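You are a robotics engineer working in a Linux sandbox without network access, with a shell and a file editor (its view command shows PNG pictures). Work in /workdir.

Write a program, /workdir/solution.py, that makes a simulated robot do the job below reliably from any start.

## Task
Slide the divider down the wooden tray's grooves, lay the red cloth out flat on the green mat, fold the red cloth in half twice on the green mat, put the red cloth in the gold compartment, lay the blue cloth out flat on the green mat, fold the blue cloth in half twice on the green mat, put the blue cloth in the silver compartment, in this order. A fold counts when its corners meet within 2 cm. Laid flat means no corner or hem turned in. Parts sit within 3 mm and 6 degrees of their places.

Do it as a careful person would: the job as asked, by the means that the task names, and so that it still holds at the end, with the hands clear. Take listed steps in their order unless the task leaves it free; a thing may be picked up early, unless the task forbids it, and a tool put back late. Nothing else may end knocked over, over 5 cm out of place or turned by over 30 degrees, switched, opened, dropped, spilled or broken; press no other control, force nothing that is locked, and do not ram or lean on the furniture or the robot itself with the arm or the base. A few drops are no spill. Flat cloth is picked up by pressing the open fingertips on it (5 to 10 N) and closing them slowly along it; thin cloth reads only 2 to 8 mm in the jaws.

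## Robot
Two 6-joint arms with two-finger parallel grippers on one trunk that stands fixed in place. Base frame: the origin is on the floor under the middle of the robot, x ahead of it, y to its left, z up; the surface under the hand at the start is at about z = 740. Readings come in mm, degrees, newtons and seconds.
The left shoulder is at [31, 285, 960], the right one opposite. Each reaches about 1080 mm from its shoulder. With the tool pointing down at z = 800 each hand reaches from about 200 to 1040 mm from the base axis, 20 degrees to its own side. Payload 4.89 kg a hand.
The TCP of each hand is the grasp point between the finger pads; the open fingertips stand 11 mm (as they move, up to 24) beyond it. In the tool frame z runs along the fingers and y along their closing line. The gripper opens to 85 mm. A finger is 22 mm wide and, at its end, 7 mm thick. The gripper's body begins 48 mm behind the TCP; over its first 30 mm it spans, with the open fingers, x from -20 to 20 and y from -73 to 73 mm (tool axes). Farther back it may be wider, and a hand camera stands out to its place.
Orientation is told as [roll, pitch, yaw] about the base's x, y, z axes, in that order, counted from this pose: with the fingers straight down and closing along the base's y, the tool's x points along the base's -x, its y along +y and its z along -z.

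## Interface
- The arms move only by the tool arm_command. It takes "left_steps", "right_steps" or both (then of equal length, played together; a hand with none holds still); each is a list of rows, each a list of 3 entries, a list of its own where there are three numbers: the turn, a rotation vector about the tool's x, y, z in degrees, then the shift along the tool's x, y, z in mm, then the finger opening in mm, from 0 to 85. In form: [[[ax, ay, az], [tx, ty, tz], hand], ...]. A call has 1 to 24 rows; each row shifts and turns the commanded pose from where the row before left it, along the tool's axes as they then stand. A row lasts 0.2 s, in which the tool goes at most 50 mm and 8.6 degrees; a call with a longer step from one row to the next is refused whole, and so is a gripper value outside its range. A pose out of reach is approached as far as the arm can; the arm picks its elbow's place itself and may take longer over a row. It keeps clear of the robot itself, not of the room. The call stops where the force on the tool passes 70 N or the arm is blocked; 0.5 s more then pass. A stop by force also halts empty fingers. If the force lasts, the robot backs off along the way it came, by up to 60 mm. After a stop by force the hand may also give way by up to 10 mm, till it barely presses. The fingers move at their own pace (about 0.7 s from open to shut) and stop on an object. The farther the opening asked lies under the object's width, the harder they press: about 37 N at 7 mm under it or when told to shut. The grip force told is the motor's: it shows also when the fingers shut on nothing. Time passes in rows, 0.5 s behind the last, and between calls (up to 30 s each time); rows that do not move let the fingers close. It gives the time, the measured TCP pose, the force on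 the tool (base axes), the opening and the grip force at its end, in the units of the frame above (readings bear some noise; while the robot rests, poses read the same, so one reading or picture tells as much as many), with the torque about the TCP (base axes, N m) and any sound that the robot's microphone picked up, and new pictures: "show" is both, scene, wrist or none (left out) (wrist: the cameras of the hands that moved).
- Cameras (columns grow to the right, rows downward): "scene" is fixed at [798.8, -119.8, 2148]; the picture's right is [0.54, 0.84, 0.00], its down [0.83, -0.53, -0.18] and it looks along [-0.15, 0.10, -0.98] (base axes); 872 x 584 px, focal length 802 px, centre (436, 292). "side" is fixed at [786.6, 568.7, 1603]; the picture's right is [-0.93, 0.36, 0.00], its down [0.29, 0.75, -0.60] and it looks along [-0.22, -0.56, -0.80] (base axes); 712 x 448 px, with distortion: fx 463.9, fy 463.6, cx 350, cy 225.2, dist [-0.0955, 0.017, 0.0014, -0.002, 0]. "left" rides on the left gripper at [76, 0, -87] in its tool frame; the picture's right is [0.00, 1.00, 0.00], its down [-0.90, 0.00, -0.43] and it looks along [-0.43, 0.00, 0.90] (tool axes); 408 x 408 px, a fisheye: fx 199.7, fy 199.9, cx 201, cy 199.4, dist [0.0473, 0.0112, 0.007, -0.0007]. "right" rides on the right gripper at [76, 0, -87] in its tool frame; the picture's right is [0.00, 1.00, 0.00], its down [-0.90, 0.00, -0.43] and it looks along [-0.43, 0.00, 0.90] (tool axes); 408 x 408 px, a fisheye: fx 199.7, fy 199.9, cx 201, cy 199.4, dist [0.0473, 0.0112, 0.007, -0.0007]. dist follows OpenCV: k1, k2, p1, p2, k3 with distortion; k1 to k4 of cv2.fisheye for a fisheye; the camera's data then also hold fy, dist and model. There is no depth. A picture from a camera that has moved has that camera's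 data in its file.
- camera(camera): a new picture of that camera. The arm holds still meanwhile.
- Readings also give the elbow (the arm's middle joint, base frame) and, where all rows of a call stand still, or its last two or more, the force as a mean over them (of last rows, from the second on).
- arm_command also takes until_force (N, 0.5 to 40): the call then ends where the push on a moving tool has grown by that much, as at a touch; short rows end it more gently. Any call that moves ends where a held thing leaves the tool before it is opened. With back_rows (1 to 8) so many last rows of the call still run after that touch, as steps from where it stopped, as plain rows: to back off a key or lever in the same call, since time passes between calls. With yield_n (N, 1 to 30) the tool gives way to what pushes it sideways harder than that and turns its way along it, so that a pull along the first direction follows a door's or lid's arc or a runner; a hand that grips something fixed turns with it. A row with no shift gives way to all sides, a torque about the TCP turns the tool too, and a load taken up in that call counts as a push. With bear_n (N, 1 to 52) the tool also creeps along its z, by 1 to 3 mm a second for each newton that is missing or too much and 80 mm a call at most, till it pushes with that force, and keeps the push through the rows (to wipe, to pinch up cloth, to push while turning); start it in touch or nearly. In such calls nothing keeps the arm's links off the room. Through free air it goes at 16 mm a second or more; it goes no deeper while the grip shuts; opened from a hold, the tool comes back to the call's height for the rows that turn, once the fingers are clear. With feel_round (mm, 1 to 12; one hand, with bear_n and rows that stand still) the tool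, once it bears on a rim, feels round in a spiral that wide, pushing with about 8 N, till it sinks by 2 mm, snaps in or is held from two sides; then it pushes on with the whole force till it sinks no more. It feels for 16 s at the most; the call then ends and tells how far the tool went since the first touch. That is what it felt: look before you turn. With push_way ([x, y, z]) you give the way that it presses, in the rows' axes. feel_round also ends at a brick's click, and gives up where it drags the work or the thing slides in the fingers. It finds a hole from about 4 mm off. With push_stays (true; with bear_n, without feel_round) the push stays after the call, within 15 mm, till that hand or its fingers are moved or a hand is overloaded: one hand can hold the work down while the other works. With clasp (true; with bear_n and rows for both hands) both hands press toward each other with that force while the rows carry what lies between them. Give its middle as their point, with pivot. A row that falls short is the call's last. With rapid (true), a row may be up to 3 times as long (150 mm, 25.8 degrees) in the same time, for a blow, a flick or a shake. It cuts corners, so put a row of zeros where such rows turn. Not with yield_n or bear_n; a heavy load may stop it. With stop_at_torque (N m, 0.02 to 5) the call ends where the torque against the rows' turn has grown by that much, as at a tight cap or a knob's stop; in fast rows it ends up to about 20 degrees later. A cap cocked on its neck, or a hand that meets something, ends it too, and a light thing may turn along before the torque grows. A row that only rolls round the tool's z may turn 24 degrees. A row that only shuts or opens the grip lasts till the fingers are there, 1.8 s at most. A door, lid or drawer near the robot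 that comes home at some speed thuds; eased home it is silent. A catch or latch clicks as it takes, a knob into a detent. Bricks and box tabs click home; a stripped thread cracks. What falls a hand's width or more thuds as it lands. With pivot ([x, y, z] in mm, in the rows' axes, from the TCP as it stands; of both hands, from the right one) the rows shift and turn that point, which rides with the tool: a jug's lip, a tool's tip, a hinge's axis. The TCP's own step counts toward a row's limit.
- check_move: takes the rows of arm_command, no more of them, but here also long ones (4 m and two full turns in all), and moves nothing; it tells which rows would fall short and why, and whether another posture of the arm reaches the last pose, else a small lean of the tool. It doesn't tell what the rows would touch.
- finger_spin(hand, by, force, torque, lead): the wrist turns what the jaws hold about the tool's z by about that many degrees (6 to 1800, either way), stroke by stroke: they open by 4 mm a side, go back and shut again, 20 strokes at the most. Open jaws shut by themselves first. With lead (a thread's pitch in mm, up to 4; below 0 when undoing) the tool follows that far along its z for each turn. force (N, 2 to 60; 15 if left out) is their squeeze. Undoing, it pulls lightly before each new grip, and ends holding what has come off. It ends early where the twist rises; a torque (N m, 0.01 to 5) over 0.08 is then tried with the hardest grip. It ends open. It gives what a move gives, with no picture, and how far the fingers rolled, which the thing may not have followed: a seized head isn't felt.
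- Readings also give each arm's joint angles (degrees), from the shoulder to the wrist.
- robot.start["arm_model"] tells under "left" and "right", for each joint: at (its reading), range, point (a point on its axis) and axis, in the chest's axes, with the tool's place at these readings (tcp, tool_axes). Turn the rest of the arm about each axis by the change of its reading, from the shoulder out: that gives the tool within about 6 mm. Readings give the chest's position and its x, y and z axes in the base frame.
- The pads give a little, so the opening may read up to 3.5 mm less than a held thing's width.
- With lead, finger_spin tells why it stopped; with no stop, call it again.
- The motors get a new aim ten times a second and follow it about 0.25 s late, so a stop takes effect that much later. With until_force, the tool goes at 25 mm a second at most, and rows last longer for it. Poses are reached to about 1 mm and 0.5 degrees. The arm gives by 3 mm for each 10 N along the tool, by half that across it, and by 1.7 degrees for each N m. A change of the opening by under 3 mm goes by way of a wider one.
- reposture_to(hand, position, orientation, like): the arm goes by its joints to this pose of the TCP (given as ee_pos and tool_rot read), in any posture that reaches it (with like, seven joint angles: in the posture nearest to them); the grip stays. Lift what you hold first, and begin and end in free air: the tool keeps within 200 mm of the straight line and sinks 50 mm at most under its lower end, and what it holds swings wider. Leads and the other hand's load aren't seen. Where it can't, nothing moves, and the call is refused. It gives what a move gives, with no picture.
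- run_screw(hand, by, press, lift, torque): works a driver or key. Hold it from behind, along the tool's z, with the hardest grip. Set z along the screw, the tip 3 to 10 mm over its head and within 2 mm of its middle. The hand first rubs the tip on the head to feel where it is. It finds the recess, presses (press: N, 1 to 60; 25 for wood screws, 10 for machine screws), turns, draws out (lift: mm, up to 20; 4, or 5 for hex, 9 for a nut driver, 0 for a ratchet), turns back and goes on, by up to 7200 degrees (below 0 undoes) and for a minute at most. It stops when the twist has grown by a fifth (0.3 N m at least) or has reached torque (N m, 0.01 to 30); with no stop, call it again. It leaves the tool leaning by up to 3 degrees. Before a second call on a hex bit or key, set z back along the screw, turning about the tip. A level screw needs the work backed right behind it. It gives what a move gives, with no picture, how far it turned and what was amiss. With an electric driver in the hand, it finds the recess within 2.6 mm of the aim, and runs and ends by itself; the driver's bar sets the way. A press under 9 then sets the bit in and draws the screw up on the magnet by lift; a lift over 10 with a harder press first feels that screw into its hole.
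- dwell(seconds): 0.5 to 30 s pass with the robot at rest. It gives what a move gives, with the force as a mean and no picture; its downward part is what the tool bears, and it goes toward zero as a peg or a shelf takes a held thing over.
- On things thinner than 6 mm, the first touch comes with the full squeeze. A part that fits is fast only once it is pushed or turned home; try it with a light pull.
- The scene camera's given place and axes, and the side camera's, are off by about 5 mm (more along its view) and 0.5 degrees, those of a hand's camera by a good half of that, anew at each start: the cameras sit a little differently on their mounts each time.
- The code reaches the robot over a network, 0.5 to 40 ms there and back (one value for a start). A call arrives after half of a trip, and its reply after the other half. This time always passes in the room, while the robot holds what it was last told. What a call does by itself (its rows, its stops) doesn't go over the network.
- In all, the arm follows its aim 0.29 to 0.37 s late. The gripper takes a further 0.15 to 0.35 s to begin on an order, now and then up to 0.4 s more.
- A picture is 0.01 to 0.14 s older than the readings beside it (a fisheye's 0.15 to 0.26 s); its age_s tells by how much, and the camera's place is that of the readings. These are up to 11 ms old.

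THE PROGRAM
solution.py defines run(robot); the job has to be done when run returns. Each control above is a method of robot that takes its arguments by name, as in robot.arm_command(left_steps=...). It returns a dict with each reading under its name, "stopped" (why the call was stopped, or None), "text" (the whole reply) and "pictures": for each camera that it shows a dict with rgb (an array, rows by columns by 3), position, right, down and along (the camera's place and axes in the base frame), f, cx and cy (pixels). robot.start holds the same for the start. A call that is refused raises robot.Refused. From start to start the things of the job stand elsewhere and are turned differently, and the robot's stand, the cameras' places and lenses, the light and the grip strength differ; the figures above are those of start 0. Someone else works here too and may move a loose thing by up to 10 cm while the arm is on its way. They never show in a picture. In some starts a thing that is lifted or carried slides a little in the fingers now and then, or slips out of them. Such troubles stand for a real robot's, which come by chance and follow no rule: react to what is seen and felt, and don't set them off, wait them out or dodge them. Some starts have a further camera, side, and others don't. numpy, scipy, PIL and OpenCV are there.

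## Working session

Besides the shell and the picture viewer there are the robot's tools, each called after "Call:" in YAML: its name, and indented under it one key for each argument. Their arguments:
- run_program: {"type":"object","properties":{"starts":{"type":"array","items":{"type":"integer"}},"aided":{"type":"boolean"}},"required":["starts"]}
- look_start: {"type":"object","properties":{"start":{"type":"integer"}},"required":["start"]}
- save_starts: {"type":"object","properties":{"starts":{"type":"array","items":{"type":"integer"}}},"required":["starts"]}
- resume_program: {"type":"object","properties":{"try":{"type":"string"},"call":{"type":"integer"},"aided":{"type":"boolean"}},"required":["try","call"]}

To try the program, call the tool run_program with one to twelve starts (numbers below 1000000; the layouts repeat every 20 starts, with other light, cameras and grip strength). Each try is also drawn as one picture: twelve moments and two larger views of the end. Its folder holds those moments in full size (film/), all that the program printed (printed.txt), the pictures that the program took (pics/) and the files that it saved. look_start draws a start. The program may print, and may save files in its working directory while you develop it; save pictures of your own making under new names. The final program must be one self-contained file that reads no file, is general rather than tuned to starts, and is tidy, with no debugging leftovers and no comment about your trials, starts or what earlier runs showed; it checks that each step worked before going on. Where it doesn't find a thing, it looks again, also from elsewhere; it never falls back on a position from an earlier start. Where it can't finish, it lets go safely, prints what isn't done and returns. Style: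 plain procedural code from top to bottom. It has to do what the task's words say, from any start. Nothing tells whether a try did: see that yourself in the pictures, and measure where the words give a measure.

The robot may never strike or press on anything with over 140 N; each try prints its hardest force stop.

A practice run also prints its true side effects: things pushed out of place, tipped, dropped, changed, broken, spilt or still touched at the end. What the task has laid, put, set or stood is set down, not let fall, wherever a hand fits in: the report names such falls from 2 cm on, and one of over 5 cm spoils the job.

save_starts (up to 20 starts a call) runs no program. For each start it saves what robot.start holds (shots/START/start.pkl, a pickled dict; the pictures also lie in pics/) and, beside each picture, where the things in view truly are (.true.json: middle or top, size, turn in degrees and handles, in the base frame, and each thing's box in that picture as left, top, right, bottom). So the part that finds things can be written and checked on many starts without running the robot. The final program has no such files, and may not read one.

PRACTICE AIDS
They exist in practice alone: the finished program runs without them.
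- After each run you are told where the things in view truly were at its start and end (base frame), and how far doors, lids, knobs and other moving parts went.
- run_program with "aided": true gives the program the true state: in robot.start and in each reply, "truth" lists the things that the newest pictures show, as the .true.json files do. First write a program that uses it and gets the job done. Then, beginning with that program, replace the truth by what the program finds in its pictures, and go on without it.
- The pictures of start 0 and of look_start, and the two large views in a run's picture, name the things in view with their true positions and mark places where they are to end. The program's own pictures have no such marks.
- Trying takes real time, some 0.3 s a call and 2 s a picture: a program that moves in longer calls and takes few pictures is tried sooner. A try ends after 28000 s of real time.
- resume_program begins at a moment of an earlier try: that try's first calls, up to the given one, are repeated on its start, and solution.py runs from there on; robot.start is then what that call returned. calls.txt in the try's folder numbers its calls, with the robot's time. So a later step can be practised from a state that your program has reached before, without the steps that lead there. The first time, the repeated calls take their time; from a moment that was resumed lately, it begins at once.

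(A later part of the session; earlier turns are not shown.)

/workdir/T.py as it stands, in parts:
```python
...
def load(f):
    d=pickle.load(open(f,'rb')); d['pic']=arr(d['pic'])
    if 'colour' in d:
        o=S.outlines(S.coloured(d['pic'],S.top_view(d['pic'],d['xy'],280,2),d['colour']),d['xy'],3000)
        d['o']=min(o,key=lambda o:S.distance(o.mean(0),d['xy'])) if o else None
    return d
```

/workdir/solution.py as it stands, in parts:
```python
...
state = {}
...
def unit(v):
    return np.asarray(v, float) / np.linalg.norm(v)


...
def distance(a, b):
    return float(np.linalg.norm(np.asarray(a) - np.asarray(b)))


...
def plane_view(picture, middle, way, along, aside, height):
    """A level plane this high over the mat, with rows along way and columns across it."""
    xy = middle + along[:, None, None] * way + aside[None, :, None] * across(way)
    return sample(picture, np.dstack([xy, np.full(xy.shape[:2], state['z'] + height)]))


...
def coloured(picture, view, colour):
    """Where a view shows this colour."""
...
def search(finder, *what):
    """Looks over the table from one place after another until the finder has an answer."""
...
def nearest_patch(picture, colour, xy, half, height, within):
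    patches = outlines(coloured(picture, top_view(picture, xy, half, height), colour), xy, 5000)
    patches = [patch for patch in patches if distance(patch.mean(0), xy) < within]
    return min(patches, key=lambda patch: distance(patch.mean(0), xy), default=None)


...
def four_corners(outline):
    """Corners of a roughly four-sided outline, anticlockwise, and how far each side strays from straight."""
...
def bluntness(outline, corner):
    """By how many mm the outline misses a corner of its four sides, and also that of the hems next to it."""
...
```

```bash
cd /workdir; cat tr.py; cat fp.py; cat op.py; cat fa.py
```

```text
import sys,pickle,cv2,numpy as np,glob,re
exec(open('solution.py').read().split('def get_ready')[0])
# tr.py size cols run_start:lo-hi ... : looks with the following pinches drawn
def log(*a): pass
state['z']=741.0
size,cols=int(sys.argv[1]),int(sys.argv[2]); ims=[]; HALF=165
for a in sys.argv[3:]:
    r,ns=a.split(':'); ns=[n for p in ns.split(',') for n in range(int(p.split('-')[0]),int(p.split('-')[-1])+1)]
    L=open(f'runs/{r}/log.txt').read().splitlines(); P={}; n=0; K={}
    for i,l in enumerate(L):
        w=l.split()
        if len(w)<2: continue
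        if w[1]=='LOOK': n=int(w[2])
        if w[1] in('SMOOTH','ROUND','UNROLL','FLICK','FLIP'): K[n]=w[1].lower()
        if w[1]=='MOMENT': prev=L[i-1]
        if w[1]=='PINCH' and '[' in l:
            for (h,p,rr,fo,op),o in zip(re.findall(r'\| (\w) e\[.*?\] p(\[.*?\]) r(\[.*?\]) f(\[.*?\]) o([\d.-]+)',prev),eval(re.search(r'\[.*?\]',l)[0])):
                P.setdefault(n,[]).append((np.array(eval(p)),Rotation.from_euler('xyz',eval(rr),degrees=True).as_matrix()@FINGERS_DOWN,float(op),o))
    for n in ns:
        try: d=pickle.load(open(f'runs/{r}/v{n:02d}.pkl','rb'))
        except FileNotFoundError: continue
        pic=d['pic']; o=nearest_patch(pic,d['colour'],d['xy'],280,2,160)
        if o is None: continue
        m=bounding_box(o)[0]; s=np.linspace(-HALF,HALF,size); im=plane_view(pic,m,heading(0),s,s,2)
        ms=coloured(pic,im,d['colour']); g=im.sum(2); mean=g[ms].mean()
        im=np.clip(im/np.maximum(g,1)[...,None]*np.where(ms,330+1.9*(g-mean)*330/mean,g*300/np.median(g))[...,None],0,255)[:,:,::-1].astype(np.uint8).copy()
        for p,R,op,oo in P.get(n,[]):
            tip=(p+R[:,2]*22)[:2]-m
            for sg in (1,-1):
                q=[(tip+R[:2,0]*x+R[:2,1]*sg*y)*size/2/HALF+size/2 for x,y in ((-11,op/2),(11,op/2),(11,op/2+7),(-11,op/2+7))]
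                cv2.polylines(im,[np.array(q)[:,::-1].astype(np.int32)],True,(0,255,255) if oo>.8 else (255,255,255),1)
        cv2.putText(im,'%s:%d %s %s'%(r[1:].replace('_start','.'),n,K.get(n,''),' '.join('%.1f'%p[3] for p in P.get(n,[]))),(2,14),0,0.5,(0,255,255),1); ims.append(im)
    while len(ims)%cols: ims.append(np.zeros((size,size,3),np.uint8))
cv2.imwrite('pics/a.png',np.vstack([np.hstack(ims[i:i+cols]) for i in range(0,len(ims),cols)]))
import sys,glob,pickle,cv2,numpy as np,re,os,collections
exec(open('solution.py').read().split('def get_ready')[0])
state['z']=741
def log(*a): pass
stats=collections.defaultdict(list)
for g in sys.argv[1:]:
 for d in sorted(glob.glob('runs/'+g),key=lambda d:int(d.split('start')[1])):
    txt=open(d+'/log.txt').read(); parts=re.split(r'(?=^ *[\d.]+ LOOK )',txt,flags=re.M)[1:]
    seq=[]
    for p in parts:
        n,tag=re.search(r'LOOK (\d+) (\w+)',p).groups(); f=re.search(r'FLAW ([\d.]+) ([\d.]+)',p)
        ops=[]
        if m:=re.search(r'BRUSH \w+ (\[.*?\])',p): ops.append(('B',np.array(eval(m[1]))))
        if m:=re.search(r'HEM (\[\[.*)',p): h=np.array(eval(m[1])); ops.append(('o' if 'ROUND' in p else 'L',h))
        elif 'ROUND' in p: ops.append(('o',0))
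        if 'SHAKE' in p or not tag.startswith('it'): ops.append(('X',0))
        if 'STRETCH' in p: ops.append(('t',0))
        if 'SMOOTH' in p: ops.append(('m',0))
        b=None
        if f and float(f[2])>0.88 and 'SMOOTH' not in p and os.path.exists('%s/v%02d.pkl'%(d,int(n))):
            v=pickle.load(open('%s/v%02d.pkl'%(d,int(n)),'rb')); o=nearest_patch(v['pic'],v['colour'],v['xy'],280,2,120)
            c=four_corners(o)[0]; b=[(q,bluntness(o,q),o.mean(0)) for q in c]
        seq.append((int(n),b,ops))
    for i,(n,b,ops) in enumerate(seq):
        if b is None: continue
        j=next((j for j in range(i+1,len(seq)) if seq[j][1] is not None),None)
        if j is None: continue
        ops=sum((s[2] for s in seq[i:j]),[]); names=''.join(o[0] for o in ops)
        if 'X' in names or 'o' in names or names.count('L')>1 or not names: continue
        for q,size,mid in b:
            after=max(seq[j][1],key=lambda e:unit(e[0]-e[2])@unit(q-mid))[1]
            key=names[0]
            if key=='B' and distance(ops[0][1],q)>50: key='b-other'
            if key=='L': key='Lnear' if (q-mid)@ops[0][1][2]<0 else 'Lfar'
            cls='none' if size<=6.6 else 'small' if size<12 else 'big'
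            stats[cls,key].append((after<=6.6,'%s.%s:%d'%(d[6:8],d.split('start')[1],n),size,after))
for k in sorted(stats):
    v=stats[k]; print(k,'%d/%d clear after'%(sum(x[0] for x in v),len(v)), *(['%s(%.0f>%.0f)'%x[1:] for x in v] if k[0]!='none' and k[1][0] in 'L' else []))
import sys,glob,re
# op.py glob : sequence of operations in lay_flat with flaw/coverage
for d in sorted(glob.glob('runs/'+sys.argv[1]),key=lambda d:int(d.split('start')[1].split('_')[0])):
    out=''
    for l in open(d+'/log.txt'):
        w=l.split()
        if len(w)<2: continue
        if w[1]=='LOOK': n=w[2]; out+=(' |%s@%.0f|'%(w[3],float(w[0])) if w[3] in('once','stowed') else '')
        if w[1]=='FLAW': out+=' %s:'%n+('f%.0f'%float(w[2]) if float(w[2])<99 else 'c%.0f'%(100*float(w[3])))
        if w[1]=='HEM' and w[2]!='None': out+='L'
        if w[1]=='SHAKE': out+='S'
        if w[1]=='STRETCH': out+='t%.0f'%float(w[2])
        if w[1]=='VARIANT' and w[2] in('depth','repair'): out+={'depth':'S','repair':'R'}[w[2]]+w[3][:2]
        if w[1]=='SMOOTH': out+='m'
        if w[1]=='BRUSH': out+='B%.0f'%float(l.split(']')[2].split()[0])
        if w[1]=='UNTUCK': out+='U%.0f'%float(w[-1])
        if w[1]=='ROUND': out+='o'
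        if 'Error' in l and 'budget' not in l: out+=' '+l
    print(d[5:],out)
import sys,glob,re
# one line for each fold attempt
for g in sys.argv[1:]:
  for r in sorted(glob.glob('runs/'+g),key=lambda d:(d[:8],int(d.split('start')[1].split('_')[0]))):
    txt=open(r+'/log.txt').read()
    for m in re.finditer(r'^ *([\d.]+) LOOK (\d+) once.*?(?=LOOK \d+ (it\d|spoilt)|\Z)',txt,re.S|re.M):
        out=[]; last=''
        for l in m.group(0).splitlines():
            if k:=re.search(r'LOOK (\d+) (\w+)',l): out.append('|%s:%s'%(k[2],k[1])); seen=False
            elif (k:=re.search(r'MEASURES ([\d.]+) ([\d.]+) stray (\[.*?\]) blunt (\[.*?\]) askew ([\d.]+)',l)) and not seen:
                seen=True; out.append('%.0fx%.0f f%.0f a%.0f'%(float(k[1]),float(k[2]),max(max(eval(k[3])),max(eval(k[4]))-3),float(k[5])))
            elif k:=re.search(r'VARIANT (\w+) (.*)',l): out.append(k[1][0]+k[2].replace(' ',''))
            elif k:=re.search(r'PINCH (\[.*?\])',l): out.append(k[1].replace(' ',''))
            elif k:=re.search(r'NUDGE ([-\d.]+)',l): out.append('G%.0f'%float(k[1]))
            elif k:=re.search(r'QUARTER ([-\d.]+) ([\d.]+)',l): out.append('G%.0f w%.1f'%(float(k[1]),float(k[2])))
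            elif 'Traceback' in l: out.append('TRACE')
        print(r[6:8]+'.'+r.split('start')[1],'@%.0f'%float(m[1]),*out)
```

```bash
cd /workdir; python3 tr.py 270 7 028_start4:12-19,23-29 028_start6:14-27
```

```text
(no output)
```

View /workdir/pics/a.png

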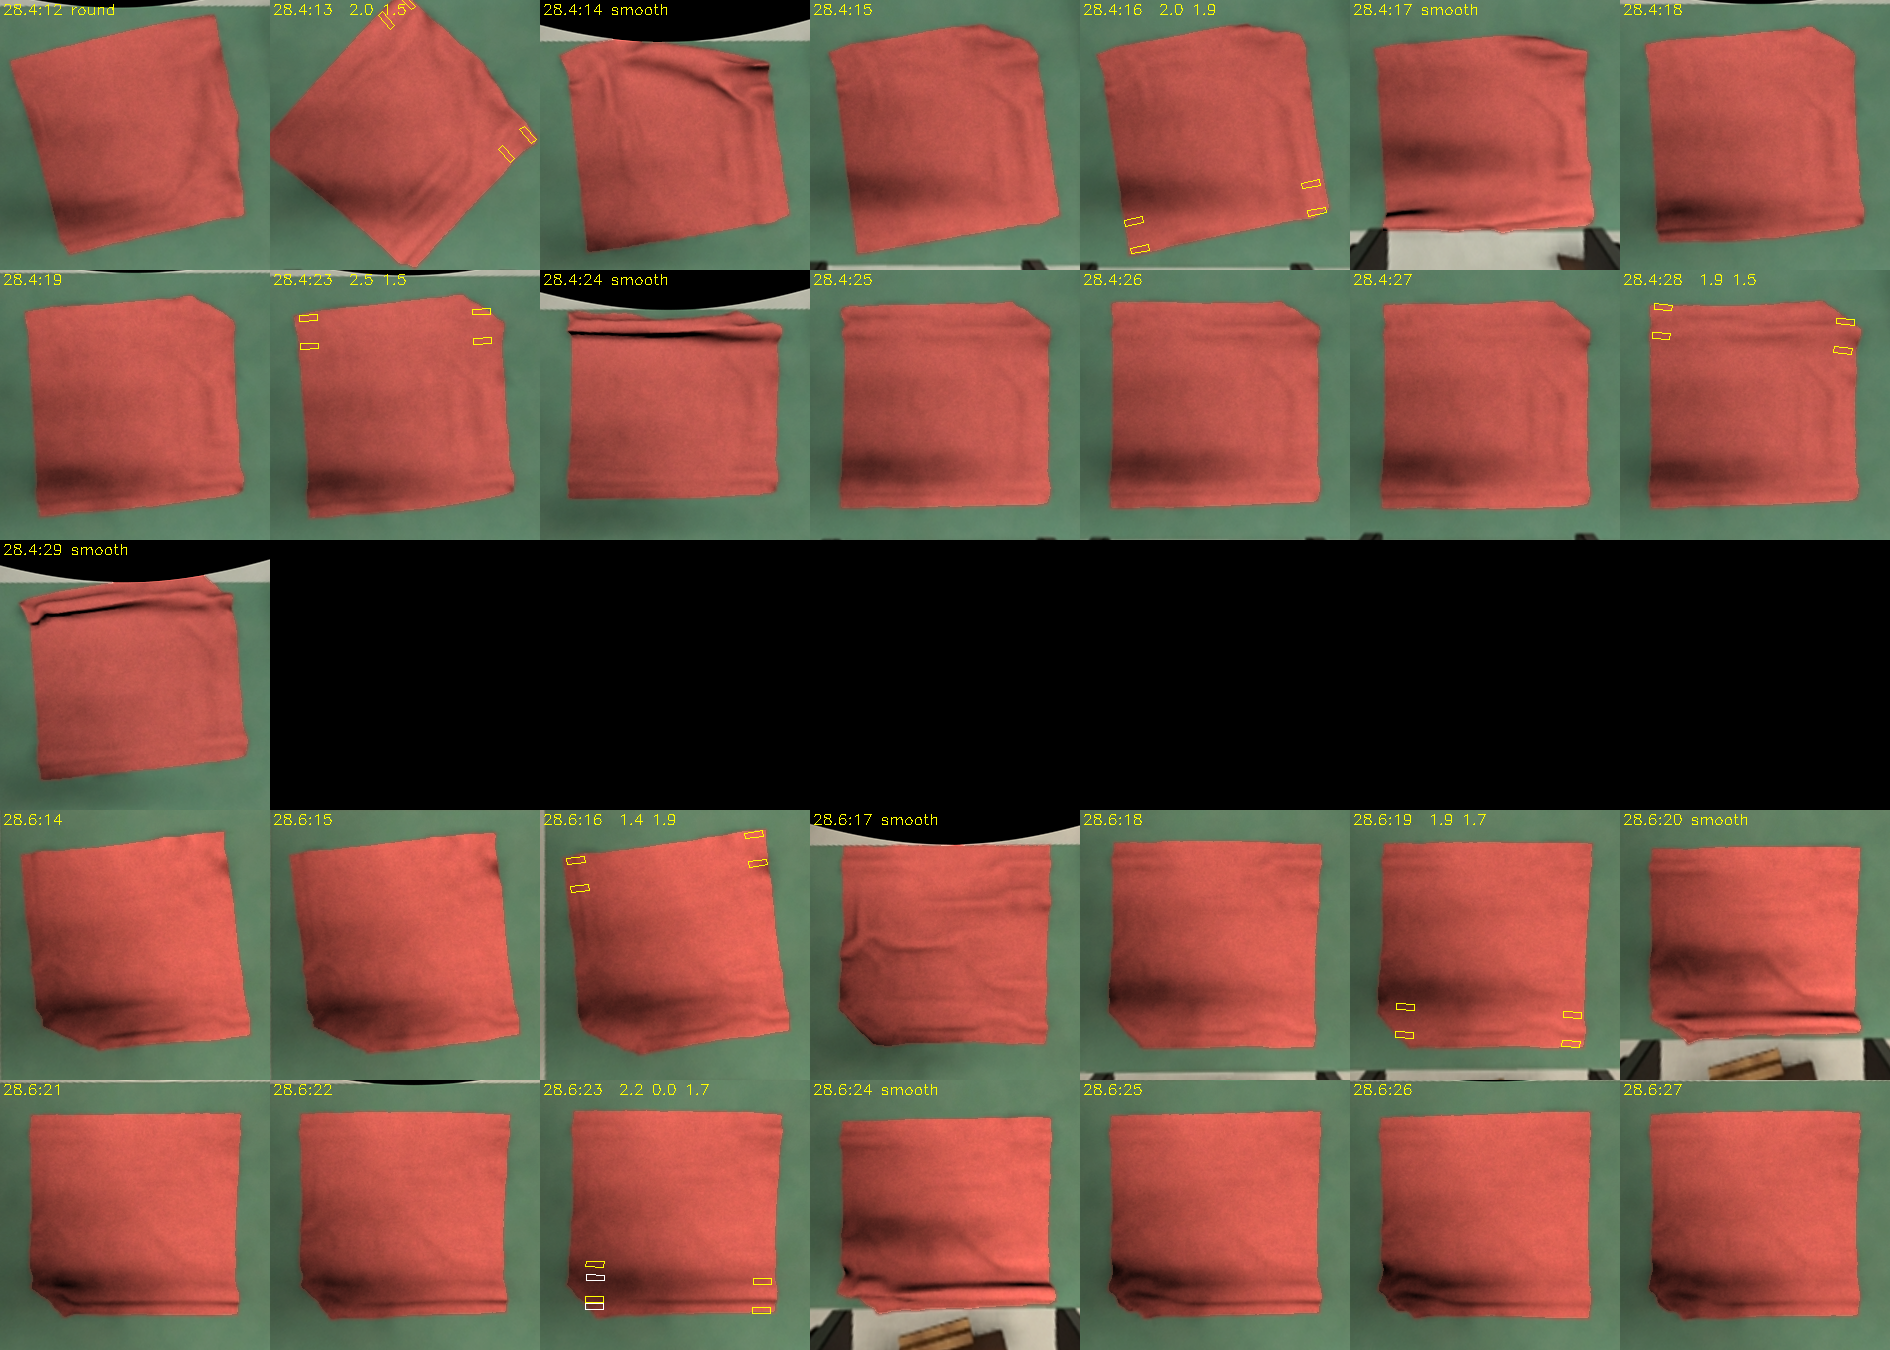

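```bash
cd /workdir; cat > bz.py <<'E'
import sys,glob,pickle,cv2,numpy as np,re,os
exec(open('solution.py').read().split('def get_ready')[0])
state['z']=741
def log(*a): pass
res=[]
for g in sys.argv[1:]:
 for d in sorted(glob.glob('runs/'+g),key=lambda d:int(d.split('start')[1])):
    txt=open(d+'/log.txt').read(); parts=re.split(r'(?=^ *[\d.]+ LOOK )',txt,flags=re.M)[1:]
    for p in parts:
        n=int(re.search(r'LOOK (\d+)',p)[1])
        if (m:=re.search(r'BRUSH \w+ (\[.*?\]) (\[.*?\]) ([\d.]+)',p)) and os.path.exists('%s/v%02d.pkl'%(d,n+1)):
            h,o,s=np.array(eval(m[1])),unit(eval(m[2])),float(m[3]); ims=[]
            for k in (n,n+1):
                v=pickle.load(open('%s/v%02d.pkl'%(d,k),'rb')); pic=v['pic']
                im=plane_view(pic,h,-o,np.linspace(-25,50,110),np.linspace(-42,42,124),2)
                ms=coloured(pic,im,v['colour']); gg=im.sum(2); mean=gg[ms].mean()
                ims.append(np.clip(im/np.maximum(gg,1)[...,None]*np.where(ms,330+3.5*(gg-mean)*330/mean,gg*300/np.median(gg))[...,None],0,255)[:,:,::-1].astype(np.uint8).copy())
            ol=nearest_patch(pic,v['colour'],v['xy'],280,2,120); c=four_corners(ol)[0]; q=min(c,key=lambda q:distance(q,h)); b=bluntness(ol,q)
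            im=np.vstack(ims); cv2.putText(im,'%s.%s:%d %.0f>%.0f'%(d[6:8],d.split('start')[1],n,s,b),(1,11),0,0.4,(0,255,255),1); im[-2:]=0
            res.append((b>6.6,s,im))
res.sort(key=lambda r:r[:2]); ims=[r[2] for r in res]; cols=15
while len(ims)%cols: ims.append(ims[0]*0)
cv2.imwrite('pics/a.png',np.vstack([np.hstack(ims[i:i+cols]) for i in range(0,len(ims),cols)]))
E
python3 bz.py '024_*' '025_*' '026_*' '027_*' '028_*'
```

```text
/workdir/bz.py:16: RuntimeWarning: Mean of empty slice.
  ms=coloured(pic,im,v['colour']); gg=im.sum(2); mean=gg[ms].mean()
numpy/_core/_methods.py:144: RuntimeWarning: invalid value encountered in divide
  ret = ret.dtype.type(ret / rcount)
```

View /workdir/pics/a.png

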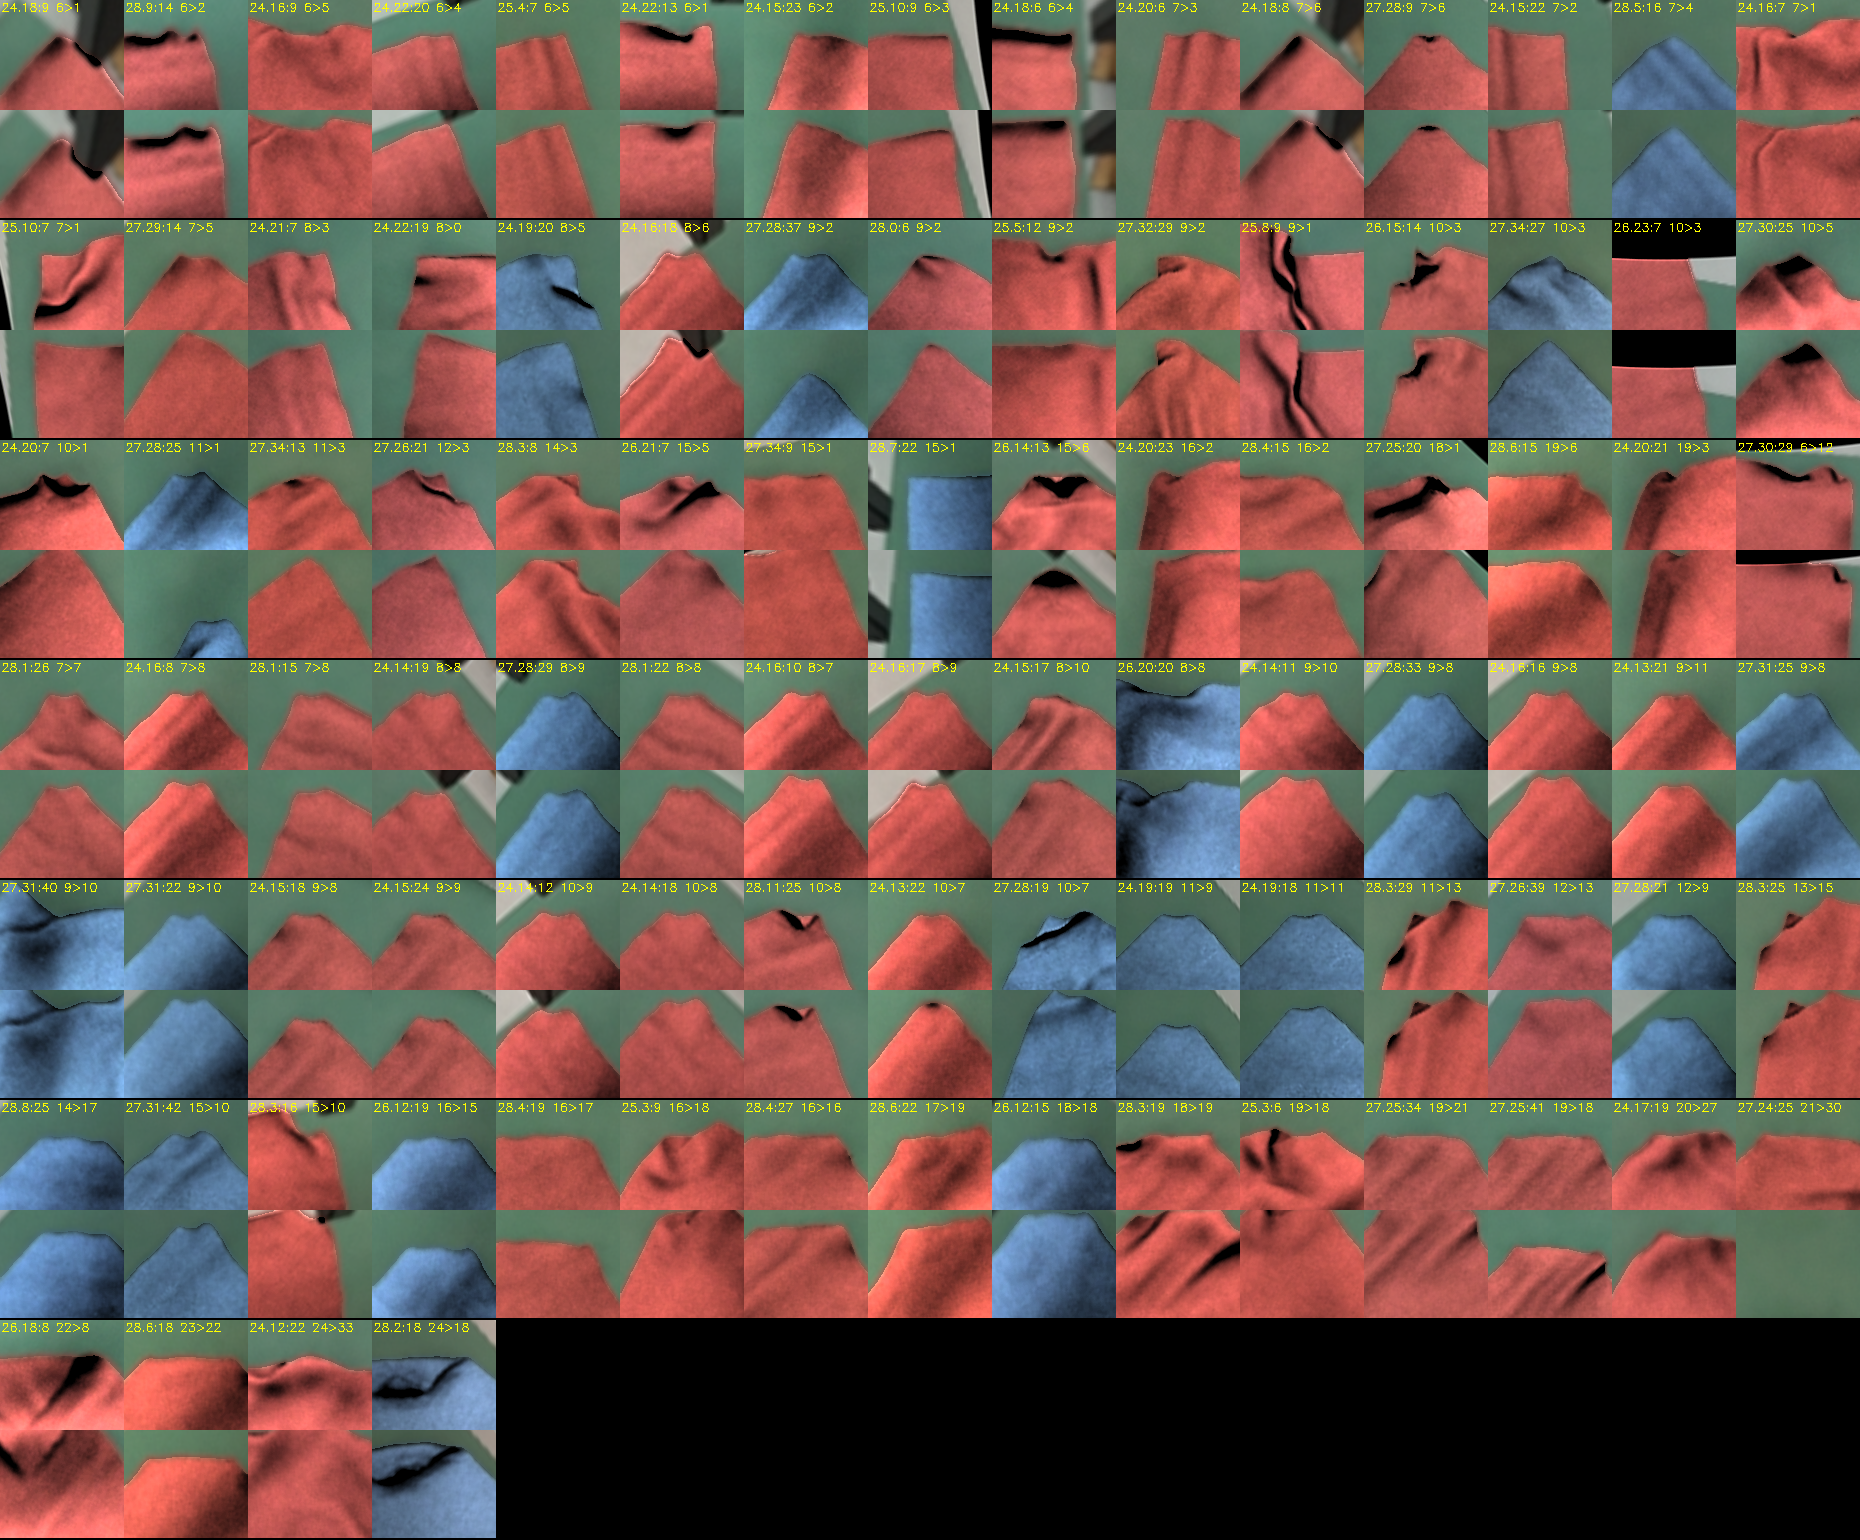

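```bash
cd /workdir; python3 fp.py '023_*' '024_*' '025_*' '026_*' '027_*' '028_*' | cut -c1-420; cat > ot.py <<'E'
import sys,glob,re,collections,numpy as np
T=collections.defaultdict(list); G=collections.defaultdict(list)
for g in sys.argv[1:]:
 for d in glob.glob('runs/'+g):
    parts=re.split(r'(?=^ *[\d.]+ LOOK )',open(d+'/log.txt').read(),flags=re.M)[1:]
    for p,q in zip(parts,parts[1:]):
        tag=re.search(r'LOOK \d+ ([a-z]+)',p)[1]
        k=tag if tag!='it' else next((w for w in ('SHAKE','SMOOTH','STRETCH','BRUSH','ROUND','HEM') if w in p),'fold1')
        T[k].append(float(q.split()[0])-float(p.split()[0]))
for k,v in sorted(T.items(),key=lambda kv:-sum(kv[1])): print(k,len(v),'mean %.1f'%np.mean(v),'sum %.0f'%sum(v))
E
python3 ot.py '027_*' '028_*'
```

```text
('big', 'B') 3/23 clear after
('big', 'Lfar') 4/7 clear after 23.6:27(15>1) 23.10:25(21>3) 25.3:11(17>2) 26.12:17(16>16) 27.25:38(18>18) 28.2:19(18>29) 28.3:22(14>1)
('big', 'Lnear') 1/7 clear after 28.2:19(12>6) 28.3:22(18>16) 28.3:27(13>14) 28.4:23(18>18) 28.4:28(16>23) 28.6:19(22>19) 28.6:23(19>15)
('big', 'b-other') 0/2 clear after
('big', 't') 1/58 clear after
('none', 'B') 23/24 clear after
('none', 'Lfar') 98/108 clear after
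('none', 'Lnear') 112/122 clear after
('none', 'b-other') 254/257 clear after
('none', 't') 898/926 clear after
('small', 'B') 15/40 clear after
('small', 'Lfar') 12/23 clear after 23.0:22(8>8) 23.0:26(8>3) 23.0:28(7>7) 23.1:18(8>8) 23.1:24(7>5) 23.1:24(7>4) 23.1:27(10>6) 23.1:31(8>7) 23.5:16(8>3) 23.5:30(9>3) 23.7:18(8>4) 23.7:20(7>6) 23.9:27(8>1) 23.10:25(8>8) 23.10:29(10>9) 23.10:29(7>3) 24.14:16(8>10) 24.15:20(8>10) 24.16:14(8>9) 24.16:21(9>3) 27.28:31(8>9) 28.3:22(10>11) 28.3:27(11>10)
('small', 'Lnear') 5/9 clear after 23.0:30(7>2) 23.5:26(8>3) 23.6:27(9>0) 23.10:31(9>10) 27.28:23(9>11) 27.28:35(8>10) 27.31:23(10>10) 28.1:17(7>3) 28.1:23(8>6)
('small', 'b-other') 3/22 clear after
('small', 't') 28/128 clear after
HEM 153 mean 34.8 sum 5328
STRETCH 157 mean 12.4 sum 1954
fold1 80 mean 18.3 sum 1467
SMOOTH 100 mean 14.6 sum 1462
once 42 mean 30.4 sum 1275
pile 38 mean 32.0 sum 1215
again 28 mean 33.7 sum 943
BRUSH 45 mean 20.1 sum 903
SHAKE 26 mean 32.1 sum 835
after 37 mean 11.3 sum 417
spoilt 10 mean 33.3 sum 333
ROUND 18 mean 14.9 sum 269
stowed 18 mean 4.9 sum 87
nudged 6 mean 3.2 sum 19
```

```bash
cd /workdir; python3 op.py '027_*' | cut -c1-700; python3 op.py '026_*' | cut -c1-500
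```

```text
027_start24  2:c20S 3:c63L 4:c84m 5:c88t44 6:f29t12 7:f4 |once@202|S 11:c43L 12:c58L 13:f25m 14:f6 |once@366|S 20:c61S 21:c52L 22:c68m 23:c80Lo 24:c80L 25:f34B21 26:c43L 27:c43S 28:c36S 29:c46S 30:c32S 31:c33S 32:c36S 33:c27S 34:c40L 35:c32S
027_start25  2:c20S 3:c41L 4:c43L 5:f28m 6:f6 |once@259| |stowed@345| 13:c27S 14:c38L 15:c76m 16:f18t12 17:f18t12 18:f15t7 19:f18t6 20:f17B18 21:f15t15 22:f6 |once@545| 25:c78m 26:c86t30 27:c87L 28:c80t46 29:c85t29 30:c86L 31:f28m 32:f22t4 33:f25t6 34:f23B19 35:f19t15 36:f19t7 37:f19t4 38:f18L 39:f25t25 40:f21t9 41:f21B19 42:f26t16 43:f16t11 44:f20t10 45:f18t8 46:f17L
027_start26  2:c20S 3:c61L 4:c81m 5:c87t42 6:c86Lo 7:c85L 8:f13m 9:f4 |once@240| 11:f26m 12:f5 |once@318|S 18:c60L 19:c66L 20:f26m 21:f14B12 22:f9t9 23:f3 |once@603|S 27:c41L 29:c36L 30:c36S 31:c41L 32:c75m 33:c78t35 34:c79L 35:f28m 36:f19t9 37:f20t10 38:f19t5 39:f19B12 40:f19L
027_start27  2:c19S 3:c51L 4:c64Lo 5:c65L 6:f32m 7:f9t9 8:f6 |once@244| |stowed@306| 14:c24S 15:c45S 16:c45S 17:c39L 18:c71m 19:c80t49 20:f28t17 21:f32t10 22:f15t8 23:f18L 24:c84m 25:f7 |once@593| |stowed@652|
027_start28  2:c20S 3:c36L 4:c43L 5:c65L 6:c83m 7:f14t14 8:f10t10 9:f6B7 10:f4 |once@333| |stowed@399| 16:c25S 17:c43L 18:f20m 19:f12B10 20:f11t8 21:f15B12 22:f10t10 23:f10L 24:f13m 25:f12B11 26:c55L 27:f18m 28:f10t6 29:f12B8 30:f11t8 31:f11L 32:f16m 33:f10B9 34:f10t8 35:f11L 36:f10m 37:f11B9 38:f10t10 39:f4 |once@891| |stowed@993|
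027_start29  2:c20S 3:c48L 4:c83m 5:f3 |once@175|S 9:c44L 10:c62L 11:f22m 12:f9t9 13:f10t8 14:f7B7 15:f6 |once@398|S 19:c31S 20:c35L 21:c82m 22:f14t14 23:f17t17 24:f5 |once@605|S 28:c62L 29:c71m 30:c74S 31:c58S 32:c47S 33:c42S 34:c43S 35:c28S 36:c35L 37:c32S
027_start30  2:c20S 3:c40L 4:c46L 5:c88m 6:f7t5 7:f8 |once@233|S 11:c28L 12:c27L 13:c26L 14:c25L 15:c21L 16:c28L 17:c41S 18:c42L 19:c38L 20:c50L 21:c61L 22:c84m 23:f10t9 24:f10t8 25:f9B10 26:f8t6 27:f8t6 28:f9t5 29:f8B6 30:f10t7 31:f9L 32:f13m
027_start31  2:c20S 3:c58L 4:c79m 5:c83t47 6:c85t27 7:c84L 8:f38m 9:f6 |once@252| |stowed@340| 15:c24S 16:c43L 17:c70m 18:c75t66 19:c80Lo 20:c83L 21:f22m 22:f10B9 23:f10L 24:f11m 25:f12B9 26:f10t10 27:f8 |once@633|S 31:c65L 32:c67L 33:c63L 34:c81m 35:f31t31 36:c86L 37:f25m 38:f18t13 39:f18t8 40:f19B9 41:f26t22 42:f20B15 43:f17L
027_start32  2:c20S 3:c36L 4:c46L 5:c80m 6:f17t8 7:f8t8 8:f8t7 9:f11L 10:f24m 11:f10t6 12:f8t5 13:f9t5 14:f9 |once@348| |stowed@418| 20:c24S 21:c29L 22:c36L 23:c78m 24:f36t28 25:f34t14 26:f22t11 27:f25t14 28:f20t7 29:f20B9 30:f22t8 31:f21L 32:f22m 33:f7t7 34:f2 |once@754|S 38:c32L 39:c87m 40:f10t10 41:f7 |once@952| |stowed@1023|
027_start33  2:c20S 3:c43L 4:c64L 5:f8m 6:f5 |once@214| |stowed@272| 12:c24S 13:c31L 15:c37L 16:c67L 17:c84m 18:f7t7 19:f4 |once@499| |stowed@575|
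027_start34  2:c20S 3:c39L 4:c38L 5:c74m 6:f32t12 7:f26t8 8:f28t5 9:f28B15 10:f25L 11:f36m 12:f12t8 13:f12B11 14:f7t7 15:f3 |once@357| |stowed@432| 21:c25S 22:c45L 23:c71m 24:c85t42 25:c84L 26:f32m 27:f12B10 28:f9t9 29:f8 |once@647|S 33:c67Lo 34:c70L 35:f18m 36:f10t10 37:f9 |once@801|S 41:c58L 42:c75t61 43:c75Lo 44:c77L
027_start35  2:c20S 3:c39L 4:c38S 5:c31S 6:c30S 7:c57L 8:c71m 9:c84t56 10:c87t32 11:f52t30 12:c88Lo 13:c87L 14:c84m 15:f6 |once@578|S 19:c67Lo 20:c68L 21:c83m 22:f14t14 23:f11t11 24:f6 |once@759| 26:c44L 27:c46L 28:c48L 29:c84m 30:f12t7 31:f15t4 32:f12B8
026_start12  2:c20S 3:c61L 4:f24m 5:f8t8 6:f3 |once@161| |stowed@242| 12:c24S 13:c50L 14:f29m 15:f13B18 16:f14t14 17:f11L 18:f31m 19:f12B16 20:f13t11 21:f9L
026_start13  2:c20S 3:c58L 4:c84m 5:c88t34 6:f7t7 7:f4 |once@190| |stowed@270| 13:c24S 15:c25S 16:c44L 17:c44S 18:c44L
026_start14  2:c20S 3:c33L 4:c52S 5:c34S 6:c35S 7:c46S 8:c43L 9:c80m 10:f20t9 11:f18t10 12:f20t5 13:f20B15 14:f12t7 15:f9t8 16:f8t5 17:f10L 18:f19m 19:f11B9
026_start15  2:c20S 3:c55L 4:c74m 5:f42t42 6:c88L 7:f24m 8:f10t6 9:f12t5 10:f12t5 11:f13Lo 12:f24L 13:f17m 14:f12B10 15:f13t13 16:f9t6 17:f9t7 18:f8t6 19:f7 |once@361| |stowed@433| 25:c25S
026_start16  2:c20S 3:c32L 4:f22m 5:f6 |once@134| |stowed@207| 11:c24S 12:c34L 13:c39L 14:c77m 15:c87t45 16:f25t25 17:f23t23 18:f22L 19:f12m 20:f4 |once@469| |stowed@541|
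026_start17  2:c20S 3:c46S 4:c46S 5:c55S 6:c55Lo 7:c63L 8:f25m 9:f10t10 10:f10t7 11:f10Lo 12:f9 |once@289| 14:f17m 15:f9t9 16:f6 |once@373| |stowed@434| 22:c24S
026_start18  2:c19S 3:c52L 4:c76m 5:c85t49 6:c88t28 7:f56t25 8:f55B22 9:c87L 10:f25m 11:f12t12 12:f7t7 13:f6 |once@278| |stowed@364| 19:c24S 20:c46L 21:c78m
026_start19  2:c20S 3:c32L 4:c68Lo 5:c62Lo 6:c65L 7:f28m 8:f4 |once@201| |stowed@292| 14:c25S 16:c26S 17:c36S 18:c38S 19:c40S 20:c33S
026_start20  2:c20S 3:c50L 4:c87m 5:f4 |once@138| |stowed@297| 14:c24S 15:c36L 16:c81m 17:f19t10 18:f17t9 19:f20t5 20:f18B8 21:f25t13
026_start21  2:c20S 3:c36L 4:c36L 5:c58L 6:f21m 7:f15B15 8:f4 |once@213| |stowed@287| 14:c24S 15:c34L 16:c48L 17:c58Lo 18:c60L 19:f13m
026_start22  2:c20S 3:c64L 4:c85m 5:f5 |once@173| 7:c53L 8:c84m 9:f18t18 10:f10t10 11:f9t6 12:f8 |once@340| 14:c45L 15:c54L 16:f10m
026_start23  2:c20S 3:c49L 4:c74m 5:f15t5 6:f15t8 7:f13B10 8:f13L 9:f28m 10:f5 |once@240| |stowed@303| 16:c25S 17:c48L 18:c84m 19:f75t36 20:f62L 21:f30t17 22:f24t7
```

```bash
cd /workdir; python3 fa.py '026_*' '027_*' '028_*' | cut -c1-260
```

```text
26.12 @161 |once:7 123x254 f3 a1 k['hop',70,42] [8.4,2.1] |after:8 123x148 f18 a14 |again:9 121x146 f18 a17 [2.3,2.4] |stowed:10 132x137 f24 a41
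26.13 @190 |once:8 127x255 f2 a4 k['over',86,42] [1.9,1.5] |after:9 129x140 f21 a17 |again:10 127x137 f20 a16 [3.3,2.6] |stowed:11 129x137 f17 a14
26.15 @361 |once:20 126x254 f4 a2 k['hop',70,42] [2.5,2.2] |after:21 131x148 f20 a19 |again:22 136x137 f18 a20 [2.6,2.1] |stowed:23 123x148 f27 a28
26.16 @134 |once:6 123x254 f4 a3 k['hop',70,42] [2.1,1.9] |after:7 131x136 f13 a4 |again:8 129x134 f11 a4 [2.7,2.2] |stowed:9 127x128 f9 a1
26.16 @469 |once:21 126x258 f3 a4 k['hop',70,42] [2.1,2.3] |after:22 135x136 f13 a12 |again:23 133x134 f13 a13 [2.1,1.7] |stowed:24 131x132 f9 a17
26.17 @289 |once:13 127x262 f8 a13 [1.8,1.8]
26.17 @373 |once:17 124x259 f2 a1 k['over',86,42] [1.9,1.6] |after:18 124x133 f8 a3 |again:19 123x132 f9 a3 [2.4,2.2] |stowed:20 118x147 f15 a2
26.18 @278 |once:14 125x256 f2 a1 k['hop',70,42] [2.6,1.6] |after:15 135x137 f13 a5 |again:16 133x135 f13 a4 [2.9,2.3] |stowed:17 124x133 f13 a10
26.19 @201 |once:9 124x255 f3 a4 k['hop',70,42] [1.8,1.9] |after:10 129x143 f7 a8 |again:11 127x141 f7 a6 [2.9,2.2] |stowed:12 125x132 f12 a7
26.20 @138 |once:6 126x255 f2 a4 k['hop',70,42] [2.0,2.5] |after:7 138x140 f20 a18 |again:8 136x137 f20 a17 [1.8,8.5] |again:9 136x139 f23 a29 [2.1,6.9] |again:10 140x142 f32 a44 [1.8,6.7] |again:11 137x138 f24 a34 [1.8,2.6] |stowed:12 135x153 f36 a79
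26.21 @213 |once:9 124x255 f2 a3 k['over',78,36] [3.2,1.8] |after:10 127x130 f3 a6 |again:11 126x128 f3 a7 [3.3,2.9] |stowed:12 125x126 f4 a3
26.22 @173 |once:6 133x257 f4 a2 [1.5,2.5]
26.22 @340 |once:13 136x255 f3 a3 [1.5,2.2]
26.23 @240 |once:11 128x259 f8 a7 k['over',78,36] [1.2,1.5] |after:12 143x150 f36 a85 |again:13 142x150 f36 a84 [2.0,2.0] |stowed:14 128x146 f34 a65
27.24 @202 |once:8 126x255 f2 a3 k[72,42,4.5] [1.8,1.6] r[14,14,6] |after:9 126x145 f15 a6 |again:10 126x141 f12 a1 [2.3]
27.24 @366 |once:15 126x253 f5 a2 k[72,42,7] [7.8,2.5] |after:16 125x248 f5 a6 k[72,42,4.5] [9.0,2.1] |after:17 124x244 f7 a7 k[79,38,7] [7.6,1.6] r[14,14,6] |after:18 |again:19 126x136 f8 a6 [1.5]
27.25 @259 |once:7 126x254 f4 a6 k[79,38,7] [2.0,2.3] r[20,26,18] |after:8 131x133 f7 a12 |again:9 130x131 f6 a12 [7.3,1.8] |again:10 126x130 f9 a4 [2.4,2.4] |stowed:11 126x129 f11 a8
27.25 @545 |once:23 128x254 f7 a3 k[72,42,4.5] [2.0,8.0] |after:24 126x241 f6 a0 [1.6,1.2]
27.26 @240 |once:10 121x257 f4 a5 [1.3,1.1]
27.26 @318 |once:13 124x258 f4 a2 k[72,42,7] [7.8,2.5] |after:14 123x248 f4 a3 k[72,42,7] [8.5,2.6] |after:15 122x241 f5 a0 k[72,42,4.5] [8.5,2.8] r[14,14,6] |after:16 |again:17 121x138 f12 a4 [1.9]
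27.26 @603 |once:24 127x255 f2 a0 k[72,42,7] [2.2,2.0] r[20,26,18] |after:25 133x135 f10 a1 |again:26 132x132 f9 a0 [1.7]
27.27 @244 |once:9 127x256 f4 a4 k[79,38,7] [2.5,2.5] r[20,26,18] |after:10 130x132 f6 a5 |again:11 128x129 f4 a5 [2.9,1.8] |stowed:12 122x131 f6 a1
27.27 @593 |once:26 127x255 f3 a12 k[79,38,7] [2.5,2.0] r[20,26,18] |after:27 129x131 f2 a8 |again:28 127x129 f2 a9 [3.2,2.5] |stowed:29 125x126 f8 a4
27.28 @333 |once:11 124x255 f3 a6 k[72,42,7] [2.5,2.5] r[20,26,18] |after:12 128x129 f6 a3 |again:13 127x127 f5 a1 [2.6,2.2] |stowed:14 125x129 f10 a1
27.28 @891 |once:40 125x258 f3 a1 k[72,42,4.5] [2.8,2.7] r[20,26,18] |after:41 130x133 f6 a2 |again:42 128x131 f6 a3 [2.9,2.9] |stowed:43 123x129 f5 a1
27.29 @175 |once:6 126x255 f2 a2 k[72,42,7] [2.4,2.8] r[20,26,18] |after:7 123x147 f16 a7 |again:8 122x144 f16 a7 [1.8]
27.29 @398 |once:16 126x255 f2 a5 k[79,38,7] [1.7,2.4] r[14,14,6] |after:17 131x141 f16 a15 |again:18 130x139 f16 a15 [1.8]
27.29 @605 |once:25 125x254 f4 a2 k[72,42,4.5] [2.4,2.2] r[20,26,18] |after:26 125x137 f2 a8 |again:27 123x135 f2 a10 [1.5]
27.30 @233 |once:8 125x253 f3 a6 k[72,42,4.5] [3.0,2.5] r[20,26,18] |after:9 131x140 f14 a3 |again:10 131x134 f13 a1 [0.0]
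27.31 @252 |once:10 125x255 f2 a1 k[72,42,4.5] [2.4,1.8] r[14,14,6] |after:11 131x132 f11 a11 |again:12 129x129 f9 a10 [2.8,3.0] |stowed:13 120x133 f10 a12
27.31 @633 |once:28 126x258 f4 a1 k[72,42,7] [2.6,2.2] r[20,26,18] |after:29 122x139 f6 a6 |again:30 121x137 f7 a6 [1.6]
27.32 @348 |once:15 125x257 f3 a4 k[79,38,7] [2.1,2.6] r[14,14,6] |after:16 126x129 f2 a0 |again:17 123x127 f3 a0 [2.8,2.5] |stowed:18 118x122 f12 a2
27.32 @754 |once:35 126x257 f4 a3 k[79,38,7] [1.7,1.8] r[14,14,6] |after:36 128x137 f14 a8 |again:37 125x135 f14 a7 [2.9]
27.32 @952 |once:42 125x259 f8 a0 k[72,42,7] [2.4,1.8] r[14,14,6] |after:43 128x132 f10 a4 |again:44 127x130 f9 a5 [1.9,2.3] |stowed:45 127x127 f16 a28 TRACE
27.33 @214 |once:7 126x256 f3 a5 k[79,38,7] [2.4,2.1] r[20,26,18] |after:8 131x134 f11 a0 |again:9 129x131 f10 a2 [2.8,2.3] |stowed:10 122x129 f6 a1
27.33 @499 |once:20 126x256 f2 a7 k[72,42,7] [2.7,2.0] r[20,26,18] |after:21 126x132 f3 a2 |again:22 125x130 f3 a0 [2.7,2.4] |stowed:23 122x130 f7 a0
27.34 @357 |once:16 125x256 f2 a1 k[79,38,7] [2.1,2.4] r[14,14,6] |after:17 124x130 f2 a2 |again:18 122x129 f3 a1 [3.2,2.6] |stowed:19 124x129 f10 a9
27.34 @647 |once:30 126x260 f2 a2 k[72,42,4.5] [1.9,1.9] r[14,14,6] |after:31 130x140 f15 a2 |again:32 129x139 f15 a1 [2.1]
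27.34 @801 |once:38 126x258 f3 a2 k[72,42,4.5] [2.4,2.5] r[20,26,18] |after:39 132x134 f8 a3 |again:40 131x132 f8 a6 [2.5]
27.35 @578 |once:16 126x254 f4 a2 k[79,38,7] [1.6,1.6] r[14,14,6] |after:17 144x155 f38 a74 |again:18 143x153 f36 a72 [1.9]
27.35 @759 |once:25 128x254 f6 a5 [1.7,2.6]
28.0 @183 |once:9 126x258 f2 a7 k[95,50] b2.5 [1.3,2.2] |after:10 125x238 f9 a12 k[95,50] b0 [2.0,2.0] |stowed:11 135x150 f34 a48 G90 w5.0
28.0 @429 |once:20 125x260 f8 a9 k[95,50] b2.5 [1.7,1.8] |after:21 124x239 f5 a3 k[95,50] b2.5 [3.0,1.8] |stowed:22 123x127 f7 a4 n6 G38 |nudged:23 123x129 f7 a1 n3 G32 |nudged:24 122x131 f6 a1 G36 w5.3
28.1 @296 |once:11 128x260 f8 a10
28.2 @197 |once:7 126x256 f2 a2 k[95,50] b2.5 [9.9,2.2] |after:8 125x239 f3 a8 k[95,50] b2.5 [2.4,2.5] |again:9 128x131 f3 a13 G11 w1.2 [4.3,2.5] |again:10 126x128 f3 a12 G13 w2.1 [3.2,3.2] |stowed:11 122x126 f5 a16 n6 G14 |nudged:12 121x126 f5 a11 G14 w2.3
28.5 @212 |once:9 125x256 f2 a2 k[82,40] b0 [2.4,2.6] |stowed:10 120x126 f3 a8 G5 w1.7
28.5 @427 |once:19 126x260 f3 a3 k[95,50] b2.5 [2.0,2.6] |stowed:20 129x130 f13 a3 n6 G46 |nudged:21 127x128 f12 a4 G42 w2.7
28.7 @210 |once:10 124x256 f3 a1 k[95,50] b2.5 [1.9,1.6] |after:11 124x244 f4 a7 k[82,40] b0 [1.6,2.0] |after:12 124x239 f5 a7 k[95,50] b0 [2.0,2.3] |again:13 125x131 f6 a0 G1 w3.7 [3.1,2.5] |stowed:14 124x128 f4 a3 G1 w3.0
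28.7 @569 |once:27 127x257 f2 a2 k[95,50] b2.5 [2.6,3.0] |stowed:28 125x128 f5 a3 G11 w1.6
28.8 @166 |once:9 126x260 f5 a5 k[82,40] b2.5 [2.6,2.0] |stowed:10 119x128 f8 a4 G-0 w2.4
28.9 @323 |once:16 128x256 f5 a5
28.9 @411 |once:20 122x257 f3 a8 k[95,50] b2.5 [2.0,1.8] |stowed:21 131x131 f13 a3 n6 G34 |nudged:22 129x132 f12 a4 G42 w7.4
28.10 @160 |once:7 126x255 f3 a2 k[82,40] b0 [2.3,2.0] |stowed:8 125x125 f3 a2 G1 w5.1
28.10 @364 |once:16 124x252 f6 a6 k[82,40] b2.5 [1.7,2.2] |after:17 124x238 f7 a9 k[95,50] b2.5 [2.0,1.9] |stowed:18 126x130 f12 a0 n6 G35 |nudged:19 129x130 f12 a0 G38 w2.0
28.11 @190 |once:9 125x254 f4 a0 k[82,40] b2.5 [1.9,2.4] |after:10 126x234 f5 a1
28.11 @298 |once:15 125x255 f2 a7 k[82,40] b2.5 [1.8,2.5] |after:16 124x240 f4 a1 k[95,50] b0 [2.3,2.3] |stowed:17 131x133 f8 a9 G80 w4.9
```

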